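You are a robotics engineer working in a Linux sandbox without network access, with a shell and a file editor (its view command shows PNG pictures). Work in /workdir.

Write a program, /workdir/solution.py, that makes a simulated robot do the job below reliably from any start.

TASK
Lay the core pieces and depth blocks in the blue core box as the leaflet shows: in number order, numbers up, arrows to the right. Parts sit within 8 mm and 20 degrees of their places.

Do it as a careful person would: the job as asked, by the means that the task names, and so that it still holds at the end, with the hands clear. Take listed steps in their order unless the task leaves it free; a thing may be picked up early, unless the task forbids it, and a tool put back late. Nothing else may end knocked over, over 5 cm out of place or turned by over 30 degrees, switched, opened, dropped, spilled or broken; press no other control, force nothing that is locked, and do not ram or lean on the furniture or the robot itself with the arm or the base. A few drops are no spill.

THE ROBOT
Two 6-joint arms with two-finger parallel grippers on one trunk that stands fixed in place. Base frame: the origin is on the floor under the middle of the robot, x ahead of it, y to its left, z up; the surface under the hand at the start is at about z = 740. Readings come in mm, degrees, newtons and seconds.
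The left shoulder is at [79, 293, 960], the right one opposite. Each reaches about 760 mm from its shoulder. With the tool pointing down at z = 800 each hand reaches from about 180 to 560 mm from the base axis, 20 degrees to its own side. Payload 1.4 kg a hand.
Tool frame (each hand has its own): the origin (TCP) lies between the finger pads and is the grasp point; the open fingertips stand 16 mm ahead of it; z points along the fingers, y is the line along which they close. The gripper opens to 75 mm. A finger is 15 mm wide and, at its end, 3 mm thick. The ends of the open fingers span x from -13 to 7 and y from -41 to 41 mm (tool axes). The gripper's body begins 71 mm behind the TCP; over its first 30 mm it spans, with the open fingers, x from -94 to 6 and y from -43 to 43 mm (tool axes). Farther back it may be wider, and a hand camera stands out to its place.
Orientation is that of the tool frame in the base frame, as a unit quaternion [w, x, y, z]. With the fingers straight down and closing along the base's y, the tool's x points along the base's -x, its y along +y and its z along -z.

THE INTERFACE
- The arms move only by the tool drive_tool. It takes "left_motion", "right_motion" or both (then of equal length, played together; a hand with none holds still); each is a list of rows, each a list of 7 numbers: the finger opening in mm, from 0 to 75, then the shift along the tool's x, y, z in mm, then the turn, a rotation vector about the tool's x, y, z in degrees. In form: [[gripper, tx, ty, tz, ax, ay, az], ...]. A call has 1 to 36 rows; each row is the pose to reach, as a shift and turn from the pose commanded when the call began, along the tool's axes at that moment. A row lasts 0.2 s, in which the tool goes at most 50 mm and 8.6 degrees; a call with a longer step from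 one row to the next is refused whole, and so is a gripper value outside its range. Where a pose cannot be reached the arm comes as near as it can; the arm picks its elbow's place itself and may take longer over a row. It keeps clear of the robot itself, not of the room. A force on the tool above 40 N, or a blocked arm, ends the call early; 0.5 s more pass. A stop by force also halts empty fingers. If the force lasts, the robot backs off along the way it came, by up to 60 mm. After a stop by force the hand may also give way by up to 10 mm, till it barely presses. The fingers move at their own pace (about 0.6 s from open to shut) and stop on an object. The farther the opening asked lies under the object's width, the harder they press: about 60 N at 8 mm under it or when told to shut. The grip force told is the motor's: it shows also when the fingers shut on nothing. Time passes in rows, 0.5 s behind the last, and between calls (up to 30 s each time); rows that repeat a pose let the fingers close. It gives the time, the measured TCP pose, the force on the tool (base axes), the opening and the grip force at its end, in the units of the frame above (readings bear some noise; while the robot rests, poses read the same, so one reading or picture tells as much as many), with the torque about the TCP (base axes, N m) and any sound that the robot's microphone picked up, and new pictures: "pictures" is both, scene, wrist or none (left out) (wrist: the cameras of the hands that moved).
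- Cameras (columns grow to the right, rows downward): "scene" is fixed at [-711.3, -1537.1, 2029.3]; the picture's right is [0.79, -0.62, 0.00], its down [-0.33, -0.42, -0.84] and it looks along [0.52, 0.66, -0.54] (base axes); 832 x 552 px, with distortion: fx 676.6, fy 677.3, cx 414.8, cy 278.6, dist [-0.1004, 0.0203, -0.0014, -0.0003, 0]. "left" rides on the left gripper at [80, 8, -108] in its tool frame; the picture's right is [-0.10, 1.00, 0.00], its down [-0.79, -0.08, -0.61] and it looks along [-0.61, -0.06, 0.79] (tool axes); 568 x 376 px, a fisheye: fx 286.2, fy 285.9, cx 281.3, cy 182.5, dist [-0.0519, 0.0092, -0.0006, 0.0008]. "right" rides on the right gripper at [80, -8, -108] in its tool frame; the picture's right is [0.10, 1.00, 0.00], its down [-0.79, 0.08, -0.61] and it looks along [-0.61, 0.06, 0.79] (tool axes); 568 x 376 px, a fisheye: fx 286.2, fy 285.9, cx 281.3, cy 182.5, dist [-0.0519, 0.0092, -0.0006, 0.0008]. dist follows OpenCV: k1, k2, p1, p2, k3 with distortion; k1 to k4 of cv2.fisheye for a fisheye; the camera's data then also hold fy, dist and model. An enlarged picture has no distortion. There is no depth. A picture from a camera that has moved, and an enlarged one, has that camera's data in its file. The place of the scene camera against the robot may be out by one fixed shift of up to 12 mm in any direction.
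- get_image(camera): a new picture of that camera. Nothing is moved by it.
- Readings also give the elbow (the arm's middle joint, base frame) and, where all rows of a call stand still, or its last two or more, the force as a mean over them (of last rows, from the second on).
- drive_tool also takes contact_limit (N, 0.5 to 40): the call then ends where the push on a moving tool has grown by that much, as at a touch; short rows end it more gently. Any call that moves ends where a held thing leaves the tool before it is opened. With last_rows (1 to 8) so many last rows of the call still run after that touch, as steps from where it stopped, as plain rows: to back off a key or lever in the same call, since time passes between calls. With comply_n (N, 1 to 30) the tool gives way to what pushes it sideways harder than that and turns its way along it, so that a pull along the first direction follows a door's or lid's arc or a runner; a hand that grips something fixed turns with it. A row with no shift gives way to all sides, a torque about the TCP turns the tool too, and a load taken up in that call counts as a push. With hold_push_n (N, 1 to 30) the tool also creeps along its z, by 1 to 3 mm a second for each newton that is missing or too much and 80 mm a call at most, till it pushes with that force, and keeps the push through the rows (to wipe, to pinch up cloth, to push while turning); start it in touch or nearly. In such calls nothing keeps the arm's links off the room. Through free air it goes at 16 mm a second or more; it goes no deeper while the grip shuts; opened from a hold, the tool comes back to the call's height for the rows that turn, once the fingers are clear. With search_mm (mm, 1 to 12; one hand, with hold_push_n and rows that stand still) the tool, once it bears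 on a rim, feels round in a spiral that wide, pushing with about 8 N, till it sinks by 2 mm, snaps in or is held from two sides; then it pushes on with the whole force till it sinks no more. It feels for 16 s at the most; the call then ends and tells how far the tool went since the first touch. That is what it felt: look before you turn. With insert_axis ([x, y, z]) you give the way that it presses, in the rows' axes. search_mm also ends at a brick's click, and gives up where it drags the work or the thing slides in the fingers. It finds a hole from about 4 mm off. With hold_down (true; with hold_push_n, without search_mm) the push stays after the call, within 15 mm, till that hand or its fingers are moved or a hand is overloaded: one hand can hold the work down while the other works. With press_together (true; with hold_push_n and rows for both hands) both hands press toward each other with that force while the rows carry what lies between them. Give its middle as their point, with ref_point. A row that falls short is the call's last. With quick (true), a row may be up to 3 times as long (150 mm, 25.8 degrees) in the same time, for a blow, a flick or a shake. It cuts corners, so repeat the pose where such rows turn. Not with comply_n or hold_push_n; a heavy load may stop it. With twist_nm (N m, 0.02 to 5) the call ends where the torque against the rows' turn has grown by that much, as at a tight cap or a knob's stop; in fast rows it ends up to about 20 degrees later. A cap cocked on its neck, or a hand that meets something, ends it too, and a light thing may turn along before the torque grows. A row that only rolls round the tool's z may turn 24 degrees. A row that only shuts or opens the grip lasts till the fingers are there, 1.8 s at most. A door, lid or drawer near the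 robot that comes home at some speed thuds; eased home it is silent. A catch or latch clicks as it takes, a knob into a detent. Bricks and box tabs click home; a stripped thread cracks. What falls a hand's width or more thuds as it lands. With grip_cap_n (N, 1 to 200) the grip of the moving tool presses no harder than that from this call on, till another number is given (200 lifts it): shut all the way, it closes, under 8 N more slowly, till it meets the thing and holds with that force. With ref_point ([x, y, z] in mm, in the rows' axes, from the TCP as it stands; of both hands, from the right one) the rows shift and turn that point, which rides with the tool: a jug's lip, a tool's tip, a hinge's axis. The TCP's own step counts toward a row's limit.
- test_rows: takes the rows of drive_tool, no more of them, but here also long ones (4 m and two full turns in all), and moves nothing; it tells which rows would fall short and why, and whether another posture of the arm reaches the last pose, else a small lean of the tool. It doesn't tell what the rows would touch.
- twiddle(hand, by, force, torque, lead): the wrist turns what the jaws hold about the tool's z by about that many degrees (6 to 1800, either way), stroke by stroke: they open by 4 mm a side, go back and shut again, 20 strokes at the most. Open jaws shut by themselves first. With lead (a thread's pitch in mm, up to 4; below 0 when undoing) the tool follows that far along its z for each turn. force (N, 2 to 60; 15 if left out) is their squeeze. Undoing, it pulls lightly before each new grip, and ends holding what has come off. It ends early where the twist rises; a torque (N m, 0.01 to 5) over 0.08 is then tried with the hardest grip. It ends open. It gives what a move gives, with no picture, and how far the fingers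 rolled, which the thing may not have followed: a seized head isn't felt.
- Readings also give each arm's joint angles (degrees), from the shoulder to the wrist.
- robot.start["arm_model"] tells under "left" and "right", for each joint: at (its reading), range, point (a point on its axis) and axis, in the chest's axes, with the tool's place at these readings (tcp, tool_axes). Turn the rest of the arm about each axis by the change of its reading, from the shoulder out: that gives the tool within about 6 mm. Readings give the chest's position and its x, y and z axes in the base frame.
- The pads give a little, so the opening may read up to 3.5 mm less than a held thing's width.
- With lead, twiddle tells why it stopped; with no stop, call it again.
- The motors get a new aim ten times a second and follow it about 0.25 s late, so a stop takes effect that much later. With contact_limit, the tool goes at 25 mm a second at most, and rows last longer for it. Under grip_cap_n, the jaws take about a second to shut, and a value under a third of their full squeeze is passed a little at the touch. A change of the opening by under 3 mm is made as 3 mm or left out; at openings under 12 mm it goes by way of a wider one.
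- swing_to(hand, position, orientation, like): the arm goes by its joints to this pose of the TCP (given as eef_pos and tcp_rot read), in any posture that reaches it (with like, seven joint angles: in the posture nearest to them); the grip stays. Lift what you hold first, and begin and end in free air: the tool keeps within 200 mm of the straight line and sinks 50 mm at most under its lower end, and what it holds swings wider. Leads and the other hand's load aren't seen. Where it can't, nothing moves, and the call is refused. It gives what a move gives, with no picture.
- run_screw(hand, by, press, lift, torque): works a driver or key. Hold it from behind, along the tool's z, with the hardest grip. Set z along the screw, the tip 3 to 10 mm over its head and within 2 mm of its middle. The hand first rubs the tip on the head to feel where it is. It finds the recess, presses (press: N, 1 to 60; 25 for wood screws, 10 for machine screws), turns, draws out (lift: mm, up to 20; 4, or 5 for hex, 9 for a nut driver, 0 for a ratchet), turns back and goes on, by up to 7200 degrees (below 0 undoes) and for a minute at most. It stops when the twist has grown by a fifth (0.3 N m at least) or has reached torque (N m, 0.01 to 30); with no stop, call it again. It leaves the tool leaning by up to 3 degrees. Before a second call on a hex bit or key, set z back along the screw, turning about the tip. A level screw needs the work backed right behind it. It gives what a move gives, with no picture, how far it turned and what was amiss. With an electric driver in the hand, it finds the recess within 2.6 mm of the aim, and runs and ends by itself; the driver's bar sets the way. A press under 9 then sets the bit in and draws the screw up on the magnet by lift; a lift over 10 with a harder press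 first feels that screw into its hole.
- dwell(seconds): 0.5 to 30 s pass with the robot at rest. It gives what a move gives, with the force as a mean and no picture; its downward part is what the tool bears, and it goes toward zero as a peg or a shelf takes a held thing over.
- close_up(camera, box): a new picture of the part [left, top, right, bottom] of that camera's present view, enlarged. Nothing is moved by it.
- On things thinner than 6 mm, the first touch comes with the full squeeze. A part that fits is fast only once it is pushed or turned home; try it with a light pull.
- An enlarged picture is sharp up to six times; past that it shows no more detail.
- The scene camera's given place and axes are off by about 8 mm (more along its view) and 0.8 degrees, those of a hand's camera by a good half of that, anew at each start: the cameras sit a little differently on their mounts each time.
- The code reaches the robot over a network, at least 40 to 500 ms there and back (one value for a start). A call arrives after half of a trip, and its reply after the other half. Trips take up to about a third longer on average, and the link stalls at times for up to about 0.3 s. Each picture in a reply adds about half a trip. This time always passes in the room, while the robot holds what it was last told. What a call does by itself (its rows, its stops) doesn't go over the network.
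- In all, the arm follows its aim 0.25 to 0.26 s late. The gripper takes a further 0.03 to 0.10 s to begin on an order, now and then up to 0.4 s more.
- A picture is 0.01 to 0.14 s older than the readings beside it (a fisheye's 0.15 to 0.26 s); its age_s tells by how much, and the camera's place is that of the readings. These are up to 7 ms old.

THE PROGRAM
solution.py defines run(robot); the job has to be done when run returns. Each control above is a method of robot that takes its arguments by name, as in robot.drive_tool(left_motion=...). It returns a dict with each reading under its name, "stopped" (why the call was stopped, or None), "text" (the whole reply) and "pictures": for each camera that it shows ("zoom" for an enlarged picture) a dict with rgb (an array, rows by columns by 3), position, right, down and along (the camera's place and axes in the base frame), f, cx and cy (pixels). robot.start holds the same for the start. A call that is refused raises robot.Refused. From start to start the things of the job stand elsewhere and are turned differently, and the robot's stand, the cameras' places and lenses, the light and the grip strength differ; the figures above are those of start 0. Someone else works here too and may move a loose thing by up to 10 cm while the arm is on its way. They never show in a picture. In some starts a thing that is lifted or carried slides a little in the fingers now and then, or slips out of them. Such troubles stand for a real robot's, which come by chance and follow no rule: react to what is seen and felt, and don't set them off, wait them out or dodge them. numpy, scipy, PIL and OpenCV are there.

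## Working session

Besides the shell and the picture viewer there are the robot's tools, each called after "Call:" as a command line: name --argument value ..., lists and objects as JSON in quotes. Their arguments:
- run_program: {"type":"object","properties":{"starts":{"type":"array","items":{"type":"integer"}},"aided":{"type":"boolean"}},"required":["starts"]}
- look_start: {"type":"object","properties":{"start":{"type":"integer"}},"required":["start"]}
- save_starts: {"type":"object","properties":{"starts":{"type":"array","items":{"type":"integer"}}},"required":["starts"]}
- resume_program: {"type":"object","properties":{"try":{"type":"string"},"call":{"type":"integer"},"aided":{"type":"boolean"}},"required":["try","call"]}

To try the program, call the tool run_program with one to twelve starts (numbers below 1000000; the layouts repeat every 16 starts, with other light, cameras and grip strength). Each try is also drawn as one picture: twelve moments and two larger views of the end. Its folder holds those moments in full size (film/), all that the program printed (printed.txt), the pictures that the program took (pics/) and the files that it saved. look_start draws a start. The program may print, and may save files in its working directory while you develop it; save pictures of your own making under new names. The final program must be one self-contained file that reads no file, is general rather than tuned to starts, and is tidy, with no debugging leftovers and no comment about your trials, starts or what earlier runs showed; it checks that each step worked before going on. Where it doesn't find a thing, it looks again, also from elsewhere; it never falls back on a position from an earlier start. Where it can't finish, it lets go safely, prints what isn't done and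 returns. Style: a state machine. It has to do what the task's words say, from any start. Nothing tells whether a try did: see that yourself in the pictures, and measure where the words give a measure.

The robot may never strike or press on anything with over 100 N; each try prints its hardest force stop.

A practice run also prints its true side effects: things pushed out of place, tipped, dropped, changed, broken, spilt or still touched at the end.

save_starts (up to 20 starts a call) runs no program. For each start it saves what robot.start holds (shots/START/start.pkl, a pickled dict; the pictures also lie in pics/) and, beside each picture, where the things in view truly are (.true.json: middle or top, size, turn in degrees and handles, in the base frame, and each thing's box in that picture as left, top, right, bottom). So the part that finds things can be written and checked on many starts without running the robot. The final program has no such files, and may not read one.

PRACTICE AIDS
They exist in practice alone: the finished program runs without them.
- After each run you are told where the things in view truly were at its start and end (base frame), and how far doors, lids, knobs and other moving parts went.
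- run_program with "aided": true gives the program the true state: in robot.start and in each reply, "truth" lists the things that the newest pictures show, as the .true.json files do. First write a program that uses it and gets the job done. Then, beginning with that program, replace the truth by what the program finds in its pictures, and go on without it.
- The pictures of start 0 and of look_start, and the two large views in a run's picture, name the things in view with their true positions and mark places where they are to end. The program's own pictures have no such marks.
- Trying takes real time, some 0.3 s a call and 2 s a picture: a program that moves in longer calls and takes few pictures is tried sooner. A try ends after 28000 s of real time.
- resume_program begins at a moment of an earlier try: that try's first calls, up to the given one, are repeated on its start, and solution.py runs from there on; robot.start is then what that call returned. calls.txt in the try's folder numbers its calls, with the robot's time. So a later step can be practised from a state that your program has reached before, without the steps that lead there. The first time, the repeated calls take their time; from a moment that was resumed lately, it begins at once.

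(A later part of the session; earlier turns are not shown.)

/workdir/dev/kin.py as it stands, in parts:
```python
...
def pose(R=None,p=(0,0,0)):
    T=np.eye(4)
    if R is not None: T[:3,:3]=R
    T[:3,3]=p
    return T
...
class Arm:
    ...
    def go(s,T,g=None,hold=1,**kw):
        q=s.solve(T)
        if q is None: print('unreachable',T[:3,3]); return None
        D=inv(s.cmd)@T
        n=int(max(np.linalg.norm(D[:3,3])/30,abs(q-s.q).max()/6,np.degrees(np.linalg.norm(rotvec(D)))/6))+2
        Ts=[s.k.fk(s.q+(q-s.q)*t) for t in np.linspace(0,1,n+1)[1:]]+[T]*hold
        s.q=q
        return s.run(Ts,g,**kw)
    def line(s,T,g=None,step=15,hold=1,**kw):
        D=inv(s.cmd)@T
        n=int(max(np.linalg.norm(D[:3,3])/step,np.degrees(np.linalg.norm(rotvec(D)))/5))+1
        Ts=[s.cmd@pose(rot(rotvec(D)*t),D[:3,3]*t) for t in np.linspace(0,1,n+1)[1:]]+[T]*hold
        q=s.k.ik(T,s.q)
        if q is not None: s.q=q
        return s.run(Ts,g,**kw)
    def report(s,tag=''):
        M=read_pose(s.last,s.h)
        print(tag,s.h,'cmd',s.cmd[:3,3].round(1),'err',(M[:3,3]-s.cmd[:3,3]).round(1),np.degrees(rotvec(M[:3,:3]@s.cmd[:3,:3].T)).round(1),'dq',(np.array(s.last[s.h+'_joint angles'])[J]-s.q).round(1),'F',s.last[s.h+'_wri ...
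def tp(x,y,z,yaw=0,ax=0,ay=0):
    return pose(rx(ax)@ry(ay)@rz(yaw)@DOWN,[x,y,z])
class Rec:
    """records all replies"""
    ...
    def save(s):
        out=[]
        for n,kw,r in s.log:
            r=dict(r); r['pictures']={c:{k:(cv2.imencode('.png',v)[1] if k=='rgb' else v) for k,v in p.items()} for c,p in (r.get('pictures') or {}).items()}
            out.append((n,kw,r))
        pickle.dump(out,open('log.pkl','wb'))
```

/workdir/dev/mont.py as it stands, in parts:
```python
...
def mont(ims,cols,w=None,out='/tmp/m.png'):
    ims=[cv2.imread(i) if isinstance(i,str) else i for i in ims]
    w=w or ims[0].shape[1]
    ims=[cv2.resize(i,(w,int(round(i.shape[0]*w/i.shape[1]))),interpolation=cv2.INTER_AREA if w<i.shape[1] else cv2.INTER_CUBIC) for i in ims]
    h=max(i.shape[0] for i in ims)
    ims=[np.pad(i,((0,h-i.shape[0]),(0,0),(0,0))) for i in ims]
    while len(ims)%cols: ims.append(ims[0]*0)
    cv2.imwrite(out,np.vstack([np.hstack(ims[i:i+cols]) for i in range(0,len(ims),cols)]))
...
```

View /tmp/m.png

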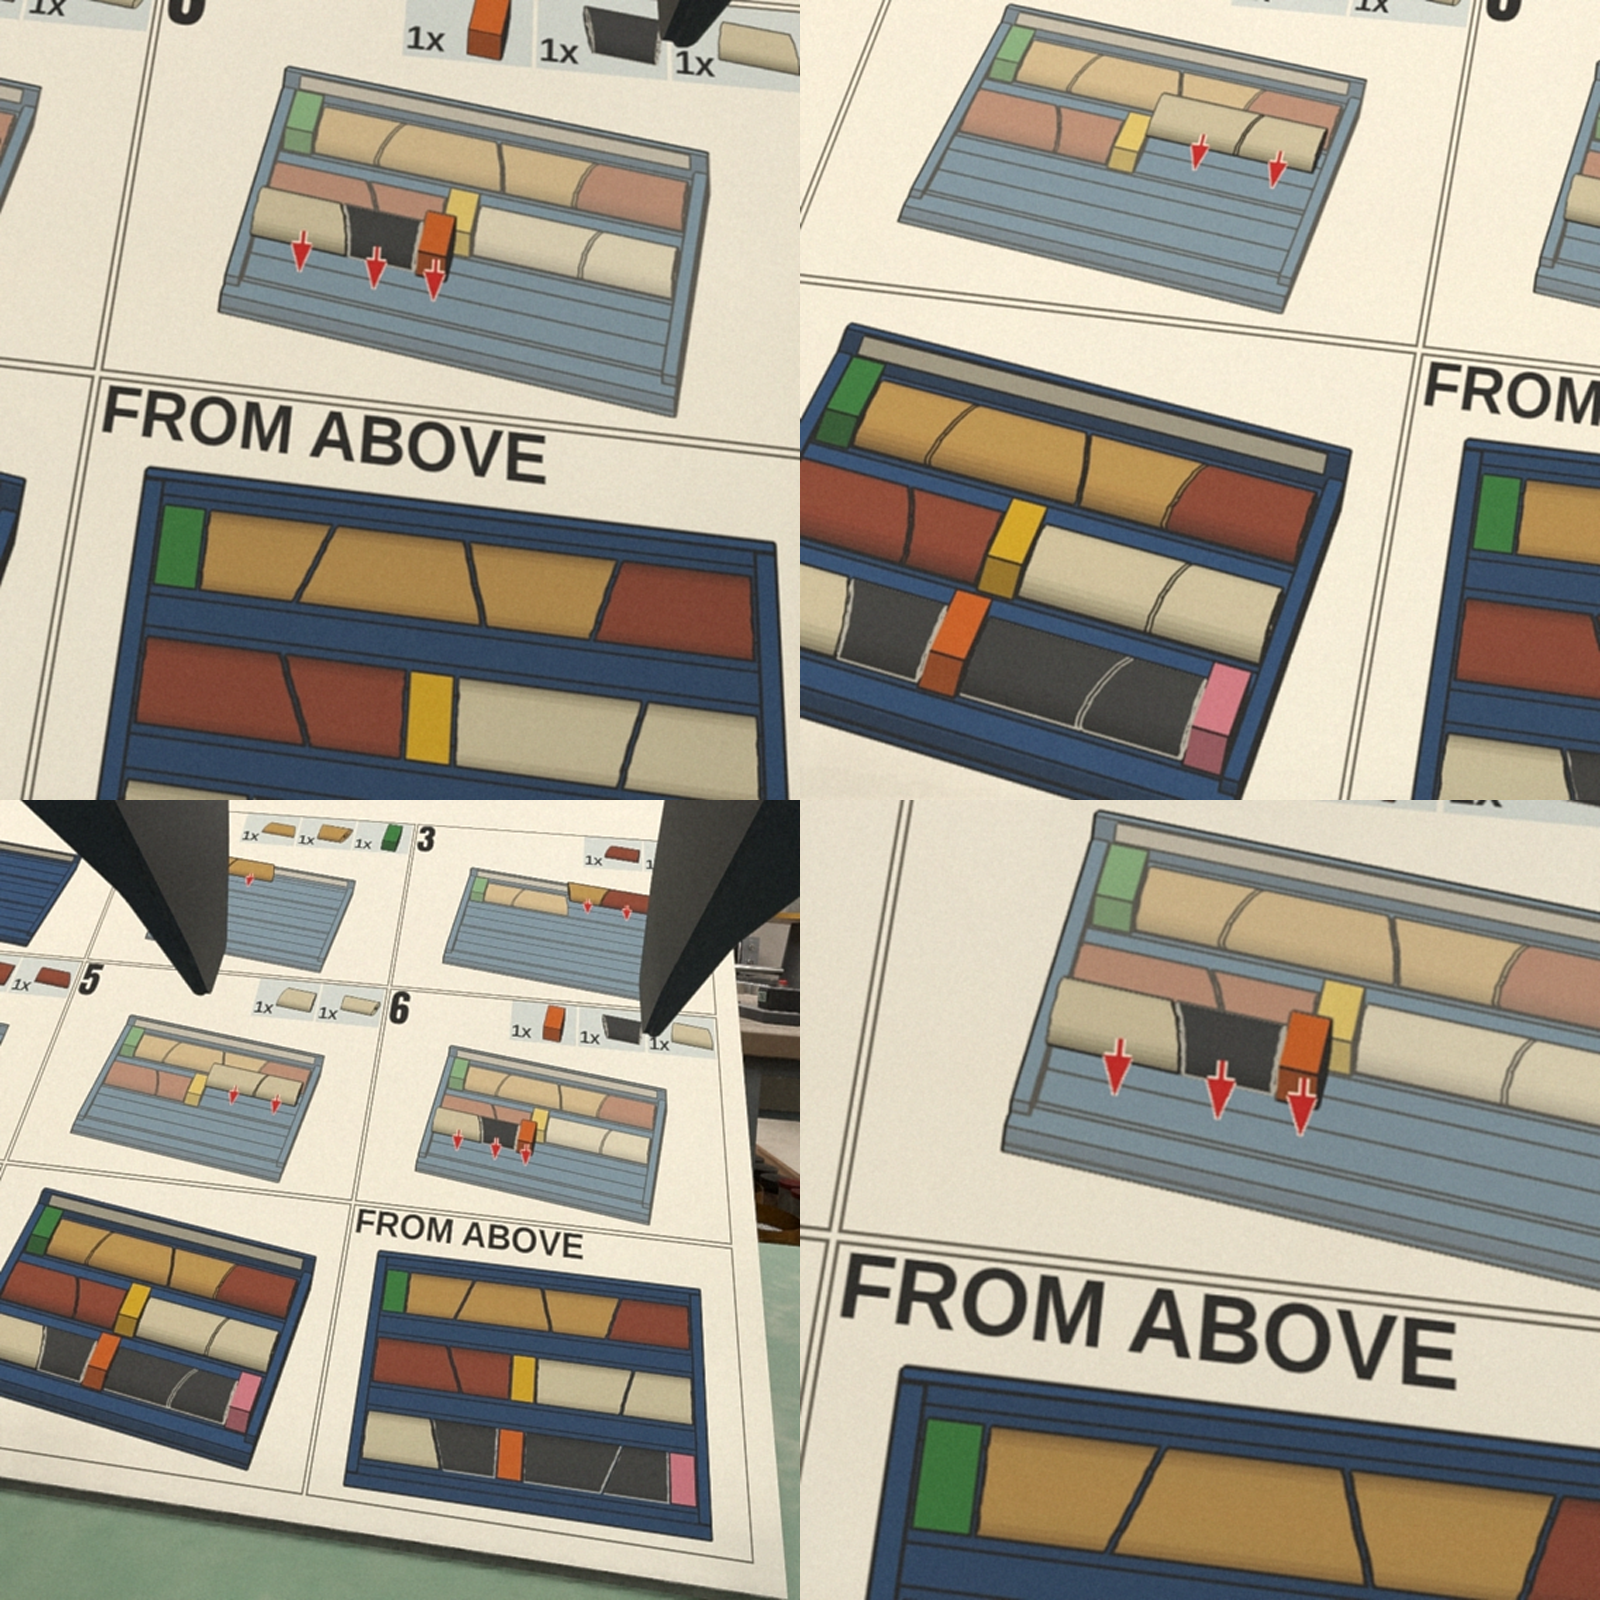

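View /tmp/m2.png

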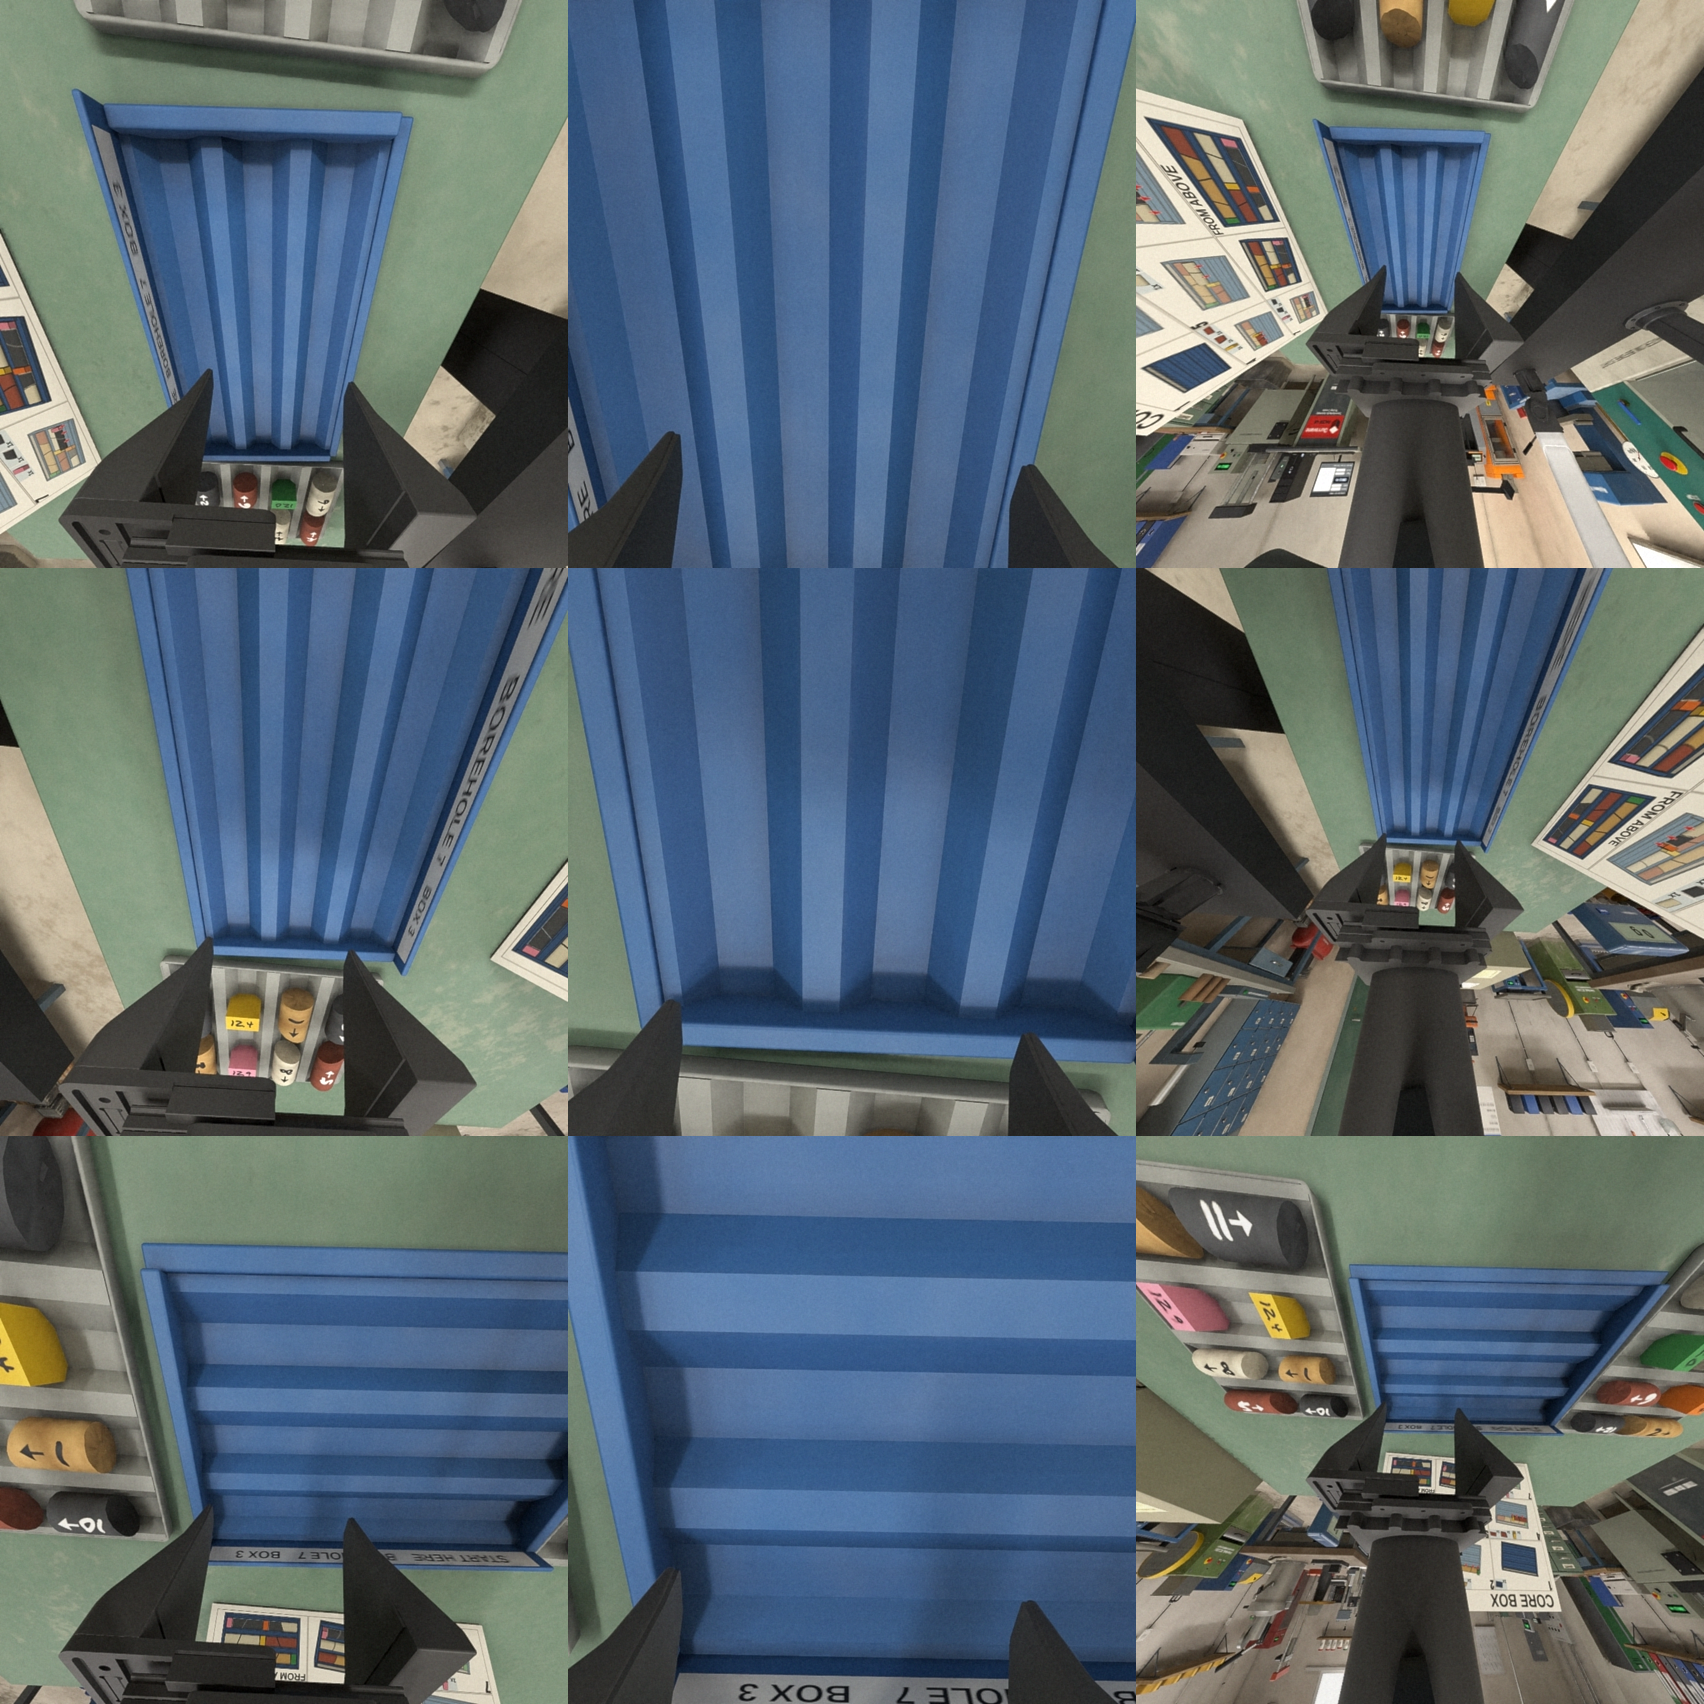

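```bash
cd /workdir; python3 - <<'EOF'
import cv2,numpy as np
im=cv2.imread('runs/005_start0/pics/007_zoom.png')[::-1,::-1].copy()
# fit the outline of the plan
g=cv2.cvtColor(im,cv2.COLOR_BGR2GRAY).astype(np.float32)
c=np.array([[378,451],[700,491],[713,740],[344,683]])*568/800
from scipy.ndimage import map_coordinates as mc
def outline(g,c,w=4):
    L=[]
    for i in range(4):
        a,b=c[i],c[(i+1)%4]; d=(b-a)/np.linalg.norm(b-a); n=np.array([d[1],-d[0]])
        P=[]
        for t in np.linspace(.05,.95,60):
            p=a+(b-a)*t; s=np.arange(-w,w,.1); q=p+s[:,None]*n
            v=mc(g,q[:,::-1].T,order=1); th=(v[-5:].mean()+v.min())/2
            k=np.where(v<th)[0][-1]; P.append(q[k])
        P=np.array(P); vx,vy,x0,y0=cv2.fitLine(P.astype(np.float32),cv2.DIST_HUBER,0,.01,.01).ravel()
        L.append(np.cross([x0,y0,1],[x0+vx,y0+vy,1]))
    C=np.array([np.cross(L[i-1],L[i]) for i in range(4)]); return C[:,:2]/C[:,2:]
C=outline(g,c);print(C)
k=4;m=20
e=0.6
H=cv2.getPerspectiveTransform(C.astype(np.float32),np.float32([[-e,-e],[359+e,-e],[359+e,222+e],[-e,222+e]])*k+m)
o=cv2.warpPerspective(im,H,(359*k+2*m,222*k+2*m),flags=cv2.INTER_CUBIC)
cv2.imwrite('dev/plan.png',o)
for x in range(-170,180,10):
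    X=int((x+179.5)*k+m); cv2.line(o,(X,0),(X,12),(0,0,255),1)
    if x%50==0: cv2.putText(o,str(x),(X-10,32),0,.5,(0,255,255))
for y in range(-110,111,10):
    Y=int((111-y)*k+m); cv2.line(o,(0,Y),(12,Y),(0,0,255),1); cv2.putText(o,str(y),(22,Y+4),0,.4,(0,255,255))
cv2.imwrite('/tmp/m.png',o)
EOF
```

```text
[[267.72092894 318.83339009]
 [497.12322734 346.56109097]
 [505.74321657 526.37769234]
 [242.85341167 486.80183614]]
```

View /tmp/m.png

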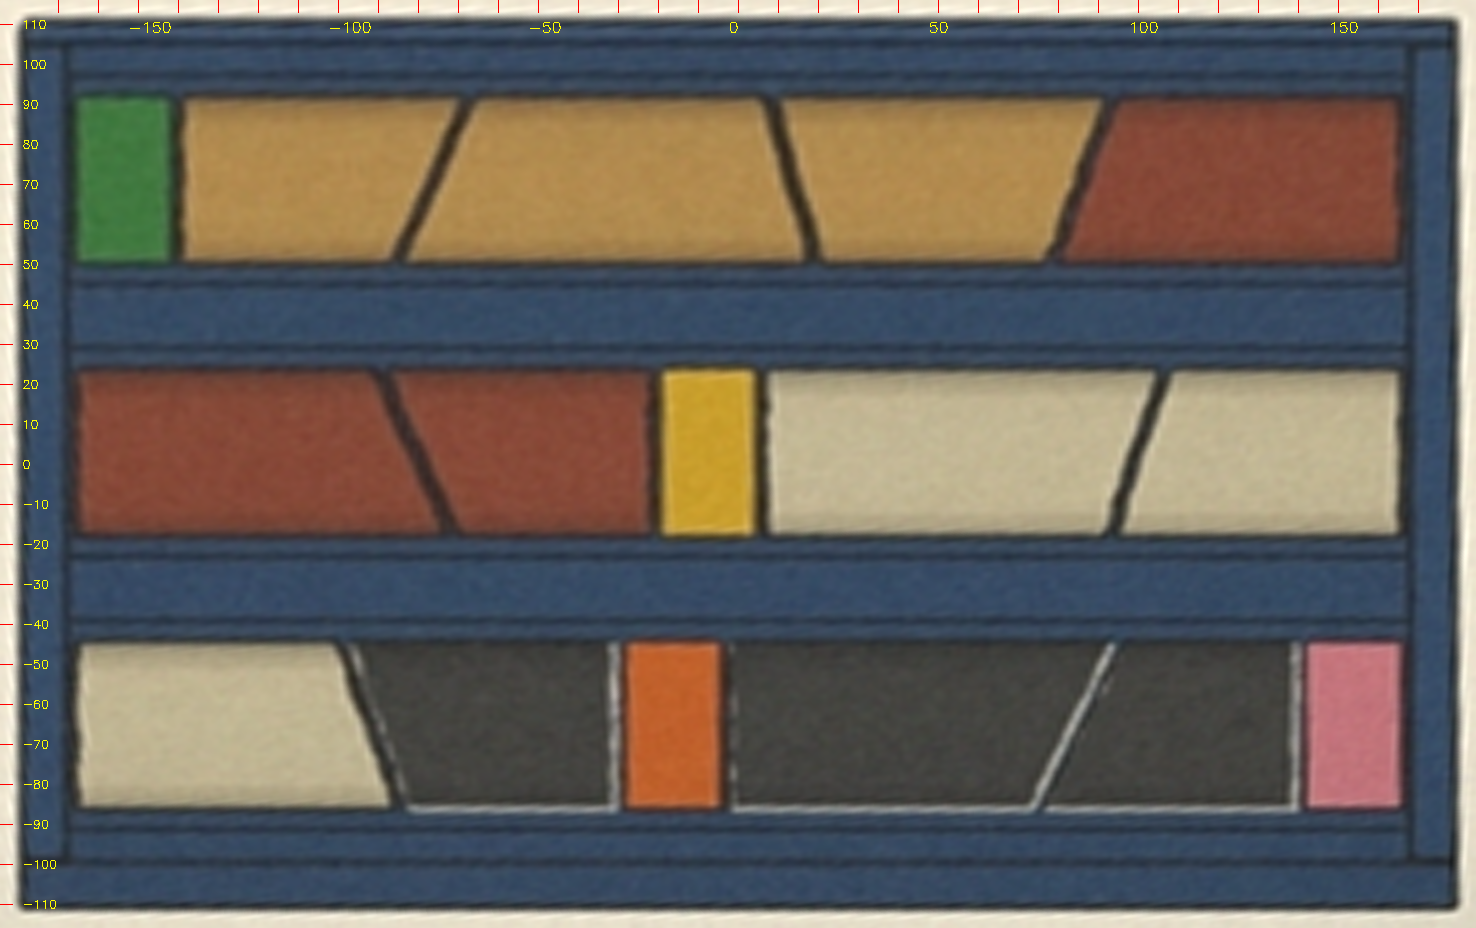

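```bash
cd /workdir; cat >> dev/kin.py <<'EOF'
CAM={'left':np.array([80,8,-108.]),'right':np.array([80,-8,-108.])}
def campose(p): return pose(np.array([p['right'],p['down'],p['along']]).T,p['position'])
def fish_box(p,P,half):
    q=(np.asarray(P,float)-p['position'])@campose(p)[:3,:3]
    uv=cv2.fisheye.projectPoints(q.reshape(1,1,3),np.zeros(3),np.zeros(3),np.array([[p['f'],0,p['cx']],[0,p['fy'],p['cy']],[0,0,1]]),np.array(p['dist']))[0].ravel()
    h=half/np.linalg.norm(q)*p['f']
    return [int(max(0,uv[0]-h)),int(max(0,uv[1]-h)),int(min(568,uv[0]+h)),int(min(376,uv[1]+h))]
WIDE=[84,0,484,200];MID=[140,0,428,200];NEAR=[184,0,384,200]
EOF
cat > dev/e1.py <<'EOF'
def run(robot):
    robot=Rec(robot)
    L=Arm(robot,'left');R=Arm(robot,'right')
    th={(t['name'],t['size'][0]):t for t in robot.start['truth']}
    ys={'left':[221,333],'right':[-337,-450]}
    for A in (L,R):
        s=1 if A is L else -1
        yc=np.mean(ys[A.h])
        for T in (tp(440,yc-20,960,90,-25),tp(440,yc+20,960,-90,25),tp(440,yc,930,0,0),tp(400,yc+60,880,90,0),tp(480,yc-60,880,-90,0)):
            if A.go(T) is None: continue
            A.report(); robot.close_up(camera=A.h,box=WIDE); robot.close_up(camera=A.h,box=MID)
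        for x in (338,406,474,542):
            for y in (ys[A.h] if x in (338,474) else ys[A.h][::-1]):
                if A.go(tp(x,y+15,880,90,-22)) is None: continue
                robot.close_up(camera=A.h,box=[200,10,368,170])
        A.go(tp(300,450*s,960))
    robot.save()
EOF
cat dev/kin.py dev/e1.py > solution.py
```

```text
(no output)
```

Call:
run_program --starts '[0]' --aided true

```text
start 0: the program ran to its end; ended at 124 s after 62 calls; force stops 0; side effects: none; picture: runs/006_start0/film.png
truly, at the start (base frame, mm): core box middle [453.0, -58.0, 770.0], turned -87.0 degrees; green depth block middle [406.0, 217.0, 766.0], turned -90.0 degrees; sandstone core piece middle [474.0, -342.0, 765.0], turned -90.0 degrees; sandstone core piece middle [542.0, 331.0, 765.0], turned 90.0 degrees; sandstone core piece middle [338.0, -454.0, 765.0], turned -90.0 degrees; mudstone core piece middle [338.0, 337.0, 765.0], turned -90.0 degrees; mudstone core piece middle [542.0, -448.0, 765.0], turned 90.0 degrees; mudstone core piece middle [474.0, 222.0, 765.0], turned -90.0 degrees; yellow depth block middle [406.0, -337.0, 766.0], turned -90.0 degrees; limestone core piece middle [406.0, 330.0, 765.0], turned -90.0 degrees; limestone core piece middle [474.0, -450.0, 765.0], turned -90.0 degrees; limestone core piece middle [338.0, 221.0, 765.0], turned 90.0 degrees; shale core piece middle [542.0, -333.0, 765.0], turned -90.0 degrees; orange depth block middle [474.0, 333.0, 766.0], turned -90.0 degrees; shale core piece middle [338.0, -332.0, 765.0], turned 90.0 degrees; shale core piece middle [542.0, 222.0, 765.0], turned -90.0 degrees
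truly, at the end (base frame, mm): core box middle [453.0, -58.0, 770.0], turned -87.0 degrees; green depth block middle [406.0, 217.0, 766.0], turned -90.0 degrees; sandstone core piece middle [474.0, -342.0, 765.0], turned -90.0 degrees; sandstone core piece middle [542.0, 331.0, 765.0], turned 90.0 degrees; sandstone core piece middle [338.0, -454.0, 765.0], turned -90.0 degrees; mudstone core piece middle [338.0, 337.0, 765.0], turned -90.0 degrees; mudstone core piece middle [542.0, -448.0, 765.0], turned 90.0 degrees; mudstone core piece middle [474.0, 222.0, 765.0], turned -90.0 degrees; yellow depth block middle [406.0, -337.0, 766.0], turned -90.0 degrees; limestone core piece middle [406.0, 330.0, 765.0], turned -90.0 degrees; limestone core piece middle [474.0, -450.0, 765.0], turned -90.0 degrees; limestone core piece middle [338.0, 221.0, 765.0], turned 90.0 degrees; shale core piece middle [542.0, -333.0, 765.0], turned -90.0 degrees; orange depth block middle [474.0, 333.0, 766.0], turned -90.0 degrees; shale core piece middle [338.0, -332.0, 765.0], turned 90.0 degrees; shale core piece middle [542.0, 222.0, 765.0], turned -90.0 degrees
 left cmd [440. 257. 960.] err [-0.7  0.5 -0.7] [ 0.3  0.  -0.3] dq [ 0.1 -0.   0.1 -0.   0.2 -0.3] F [-2.2, -0.6, -0.3]
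 left cmd [440. 297. 960.] err [ 0.6 -0.4 -0.5] [-0.3  0.2  0.3] dq [-0.1  0.5 -0.7  0.4 -0.3  0.2] F [-5.7, 2.5, -1.0]
 left cmd [440. 277. 930.] err [-0.6  0.7 -0.1] [ 0.1  0.  -0.2] dq [ 0.  -0.1  0.2 -0.2  0.1 -0.2] F [-5.5, -0.6, -1.4]
 left cmd [400. 337. 880.] err [-1.   0.  -0.1] [-0.1  0.6 -0.2] dq [ 0.   0.4 -0.4  0.7  0.1 -0.2] F [3.4, 1.6, 0.0]
 left cmd [480. 217. 880.] err [-0.3  0.1 -0.1] [-0.1 -0.1  0.2] dq [ 0.  -0.1  0.2 -0.2 -0.   0.2] F [1.9, -0.4, 0.3]
unreachable [542. 348. 880.]
 right cmd [ 440.  -413.5  960. ] err [-0.5  1.5  1. ] [-0.2  0.1 -0.2] dq [ 0.2  0.1 -0.2  0.4  0.1  0.4] F [-2.4, 0.2, -0.5]
 right cmd [ 440.  -373.5  960. ] err [-0.8 -0.6  0.1] [-0.3  0.2 -0. ] dq [-0.  -0.1  0.1  0.   0.4  0. ] F [-5.6, 3.5, -2.1]
 right cmd [ 440.  -393.5  930. ] err [-0.1  0.5 -0.1] [ 0.   0.  -0.2] dq [-0.  -0.1  0.1 -0.1  0.   0.2] F [2.7, 0.4, 1.2]
 right cmd [ 400.  -333.5  880. ] err [-0.7  0.2 -0.6] [-0.1  0.4 -0.4] dq [-0.   0.4 -0.3  0.4  0.1  0.4] F [2.7, 0.2, 0.3]
 right cmd [ 480.  -453.5  880. ] err [-0.5  0.   1.2] [0.  0.  0.2] dq [-0.1 -0.1 -0.   0.2  0.  -0.2] F [-1.2, 0.5, 0.8]
```

```bash
cd /workdir; cat > dev/lg.py <<'EOF'
import pickle,cv2,numpy as np,glob
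def load(run):
    d=glob.glob(f'/workdir/runs/{int(run):03d}_*')[0]
    L=pickle.load(open(d+'/log.pkl','rb'))
    for n,kw,r in L:
        for c,p in r['pictures'].items(): p['rgb']=cv2.imdecode(p['rgb'],1)
    return L
def zooms(L):
    out=[];last=L[0][2]
    for i,(n,kw,r) in enumerate(L):
        if 'left_eef_pos' in r: last=r
        if n=='close_up': out.append(dict(r['pictures']['zoom'],hand=kw['camera'],box=kw['box'],state=last,i=i))
    return out
EOF
cd dev; python3 - <<'EOF'
from lg import *; from mont import mont
Z=zooms(load(6)); print(len(Z))
mont([z['rgb'][...,::-1] for z in Z if z['box'][0]==200],5,340)
mont([Z[i]['rgb'][...,::-1] for i in (1,3,4,6,7,9)],3,568,'/tmp/m2.png')
print([(z['box'],z['f'],z['cx'],z['cy']) for z in Z[:2]])
EOF
```

```text
35
[([84, 0, 484, 200], 253.6, 277.3, 405.0), ([140, 0, 428, 200], 411.2, 276.9, 450.8)]
```

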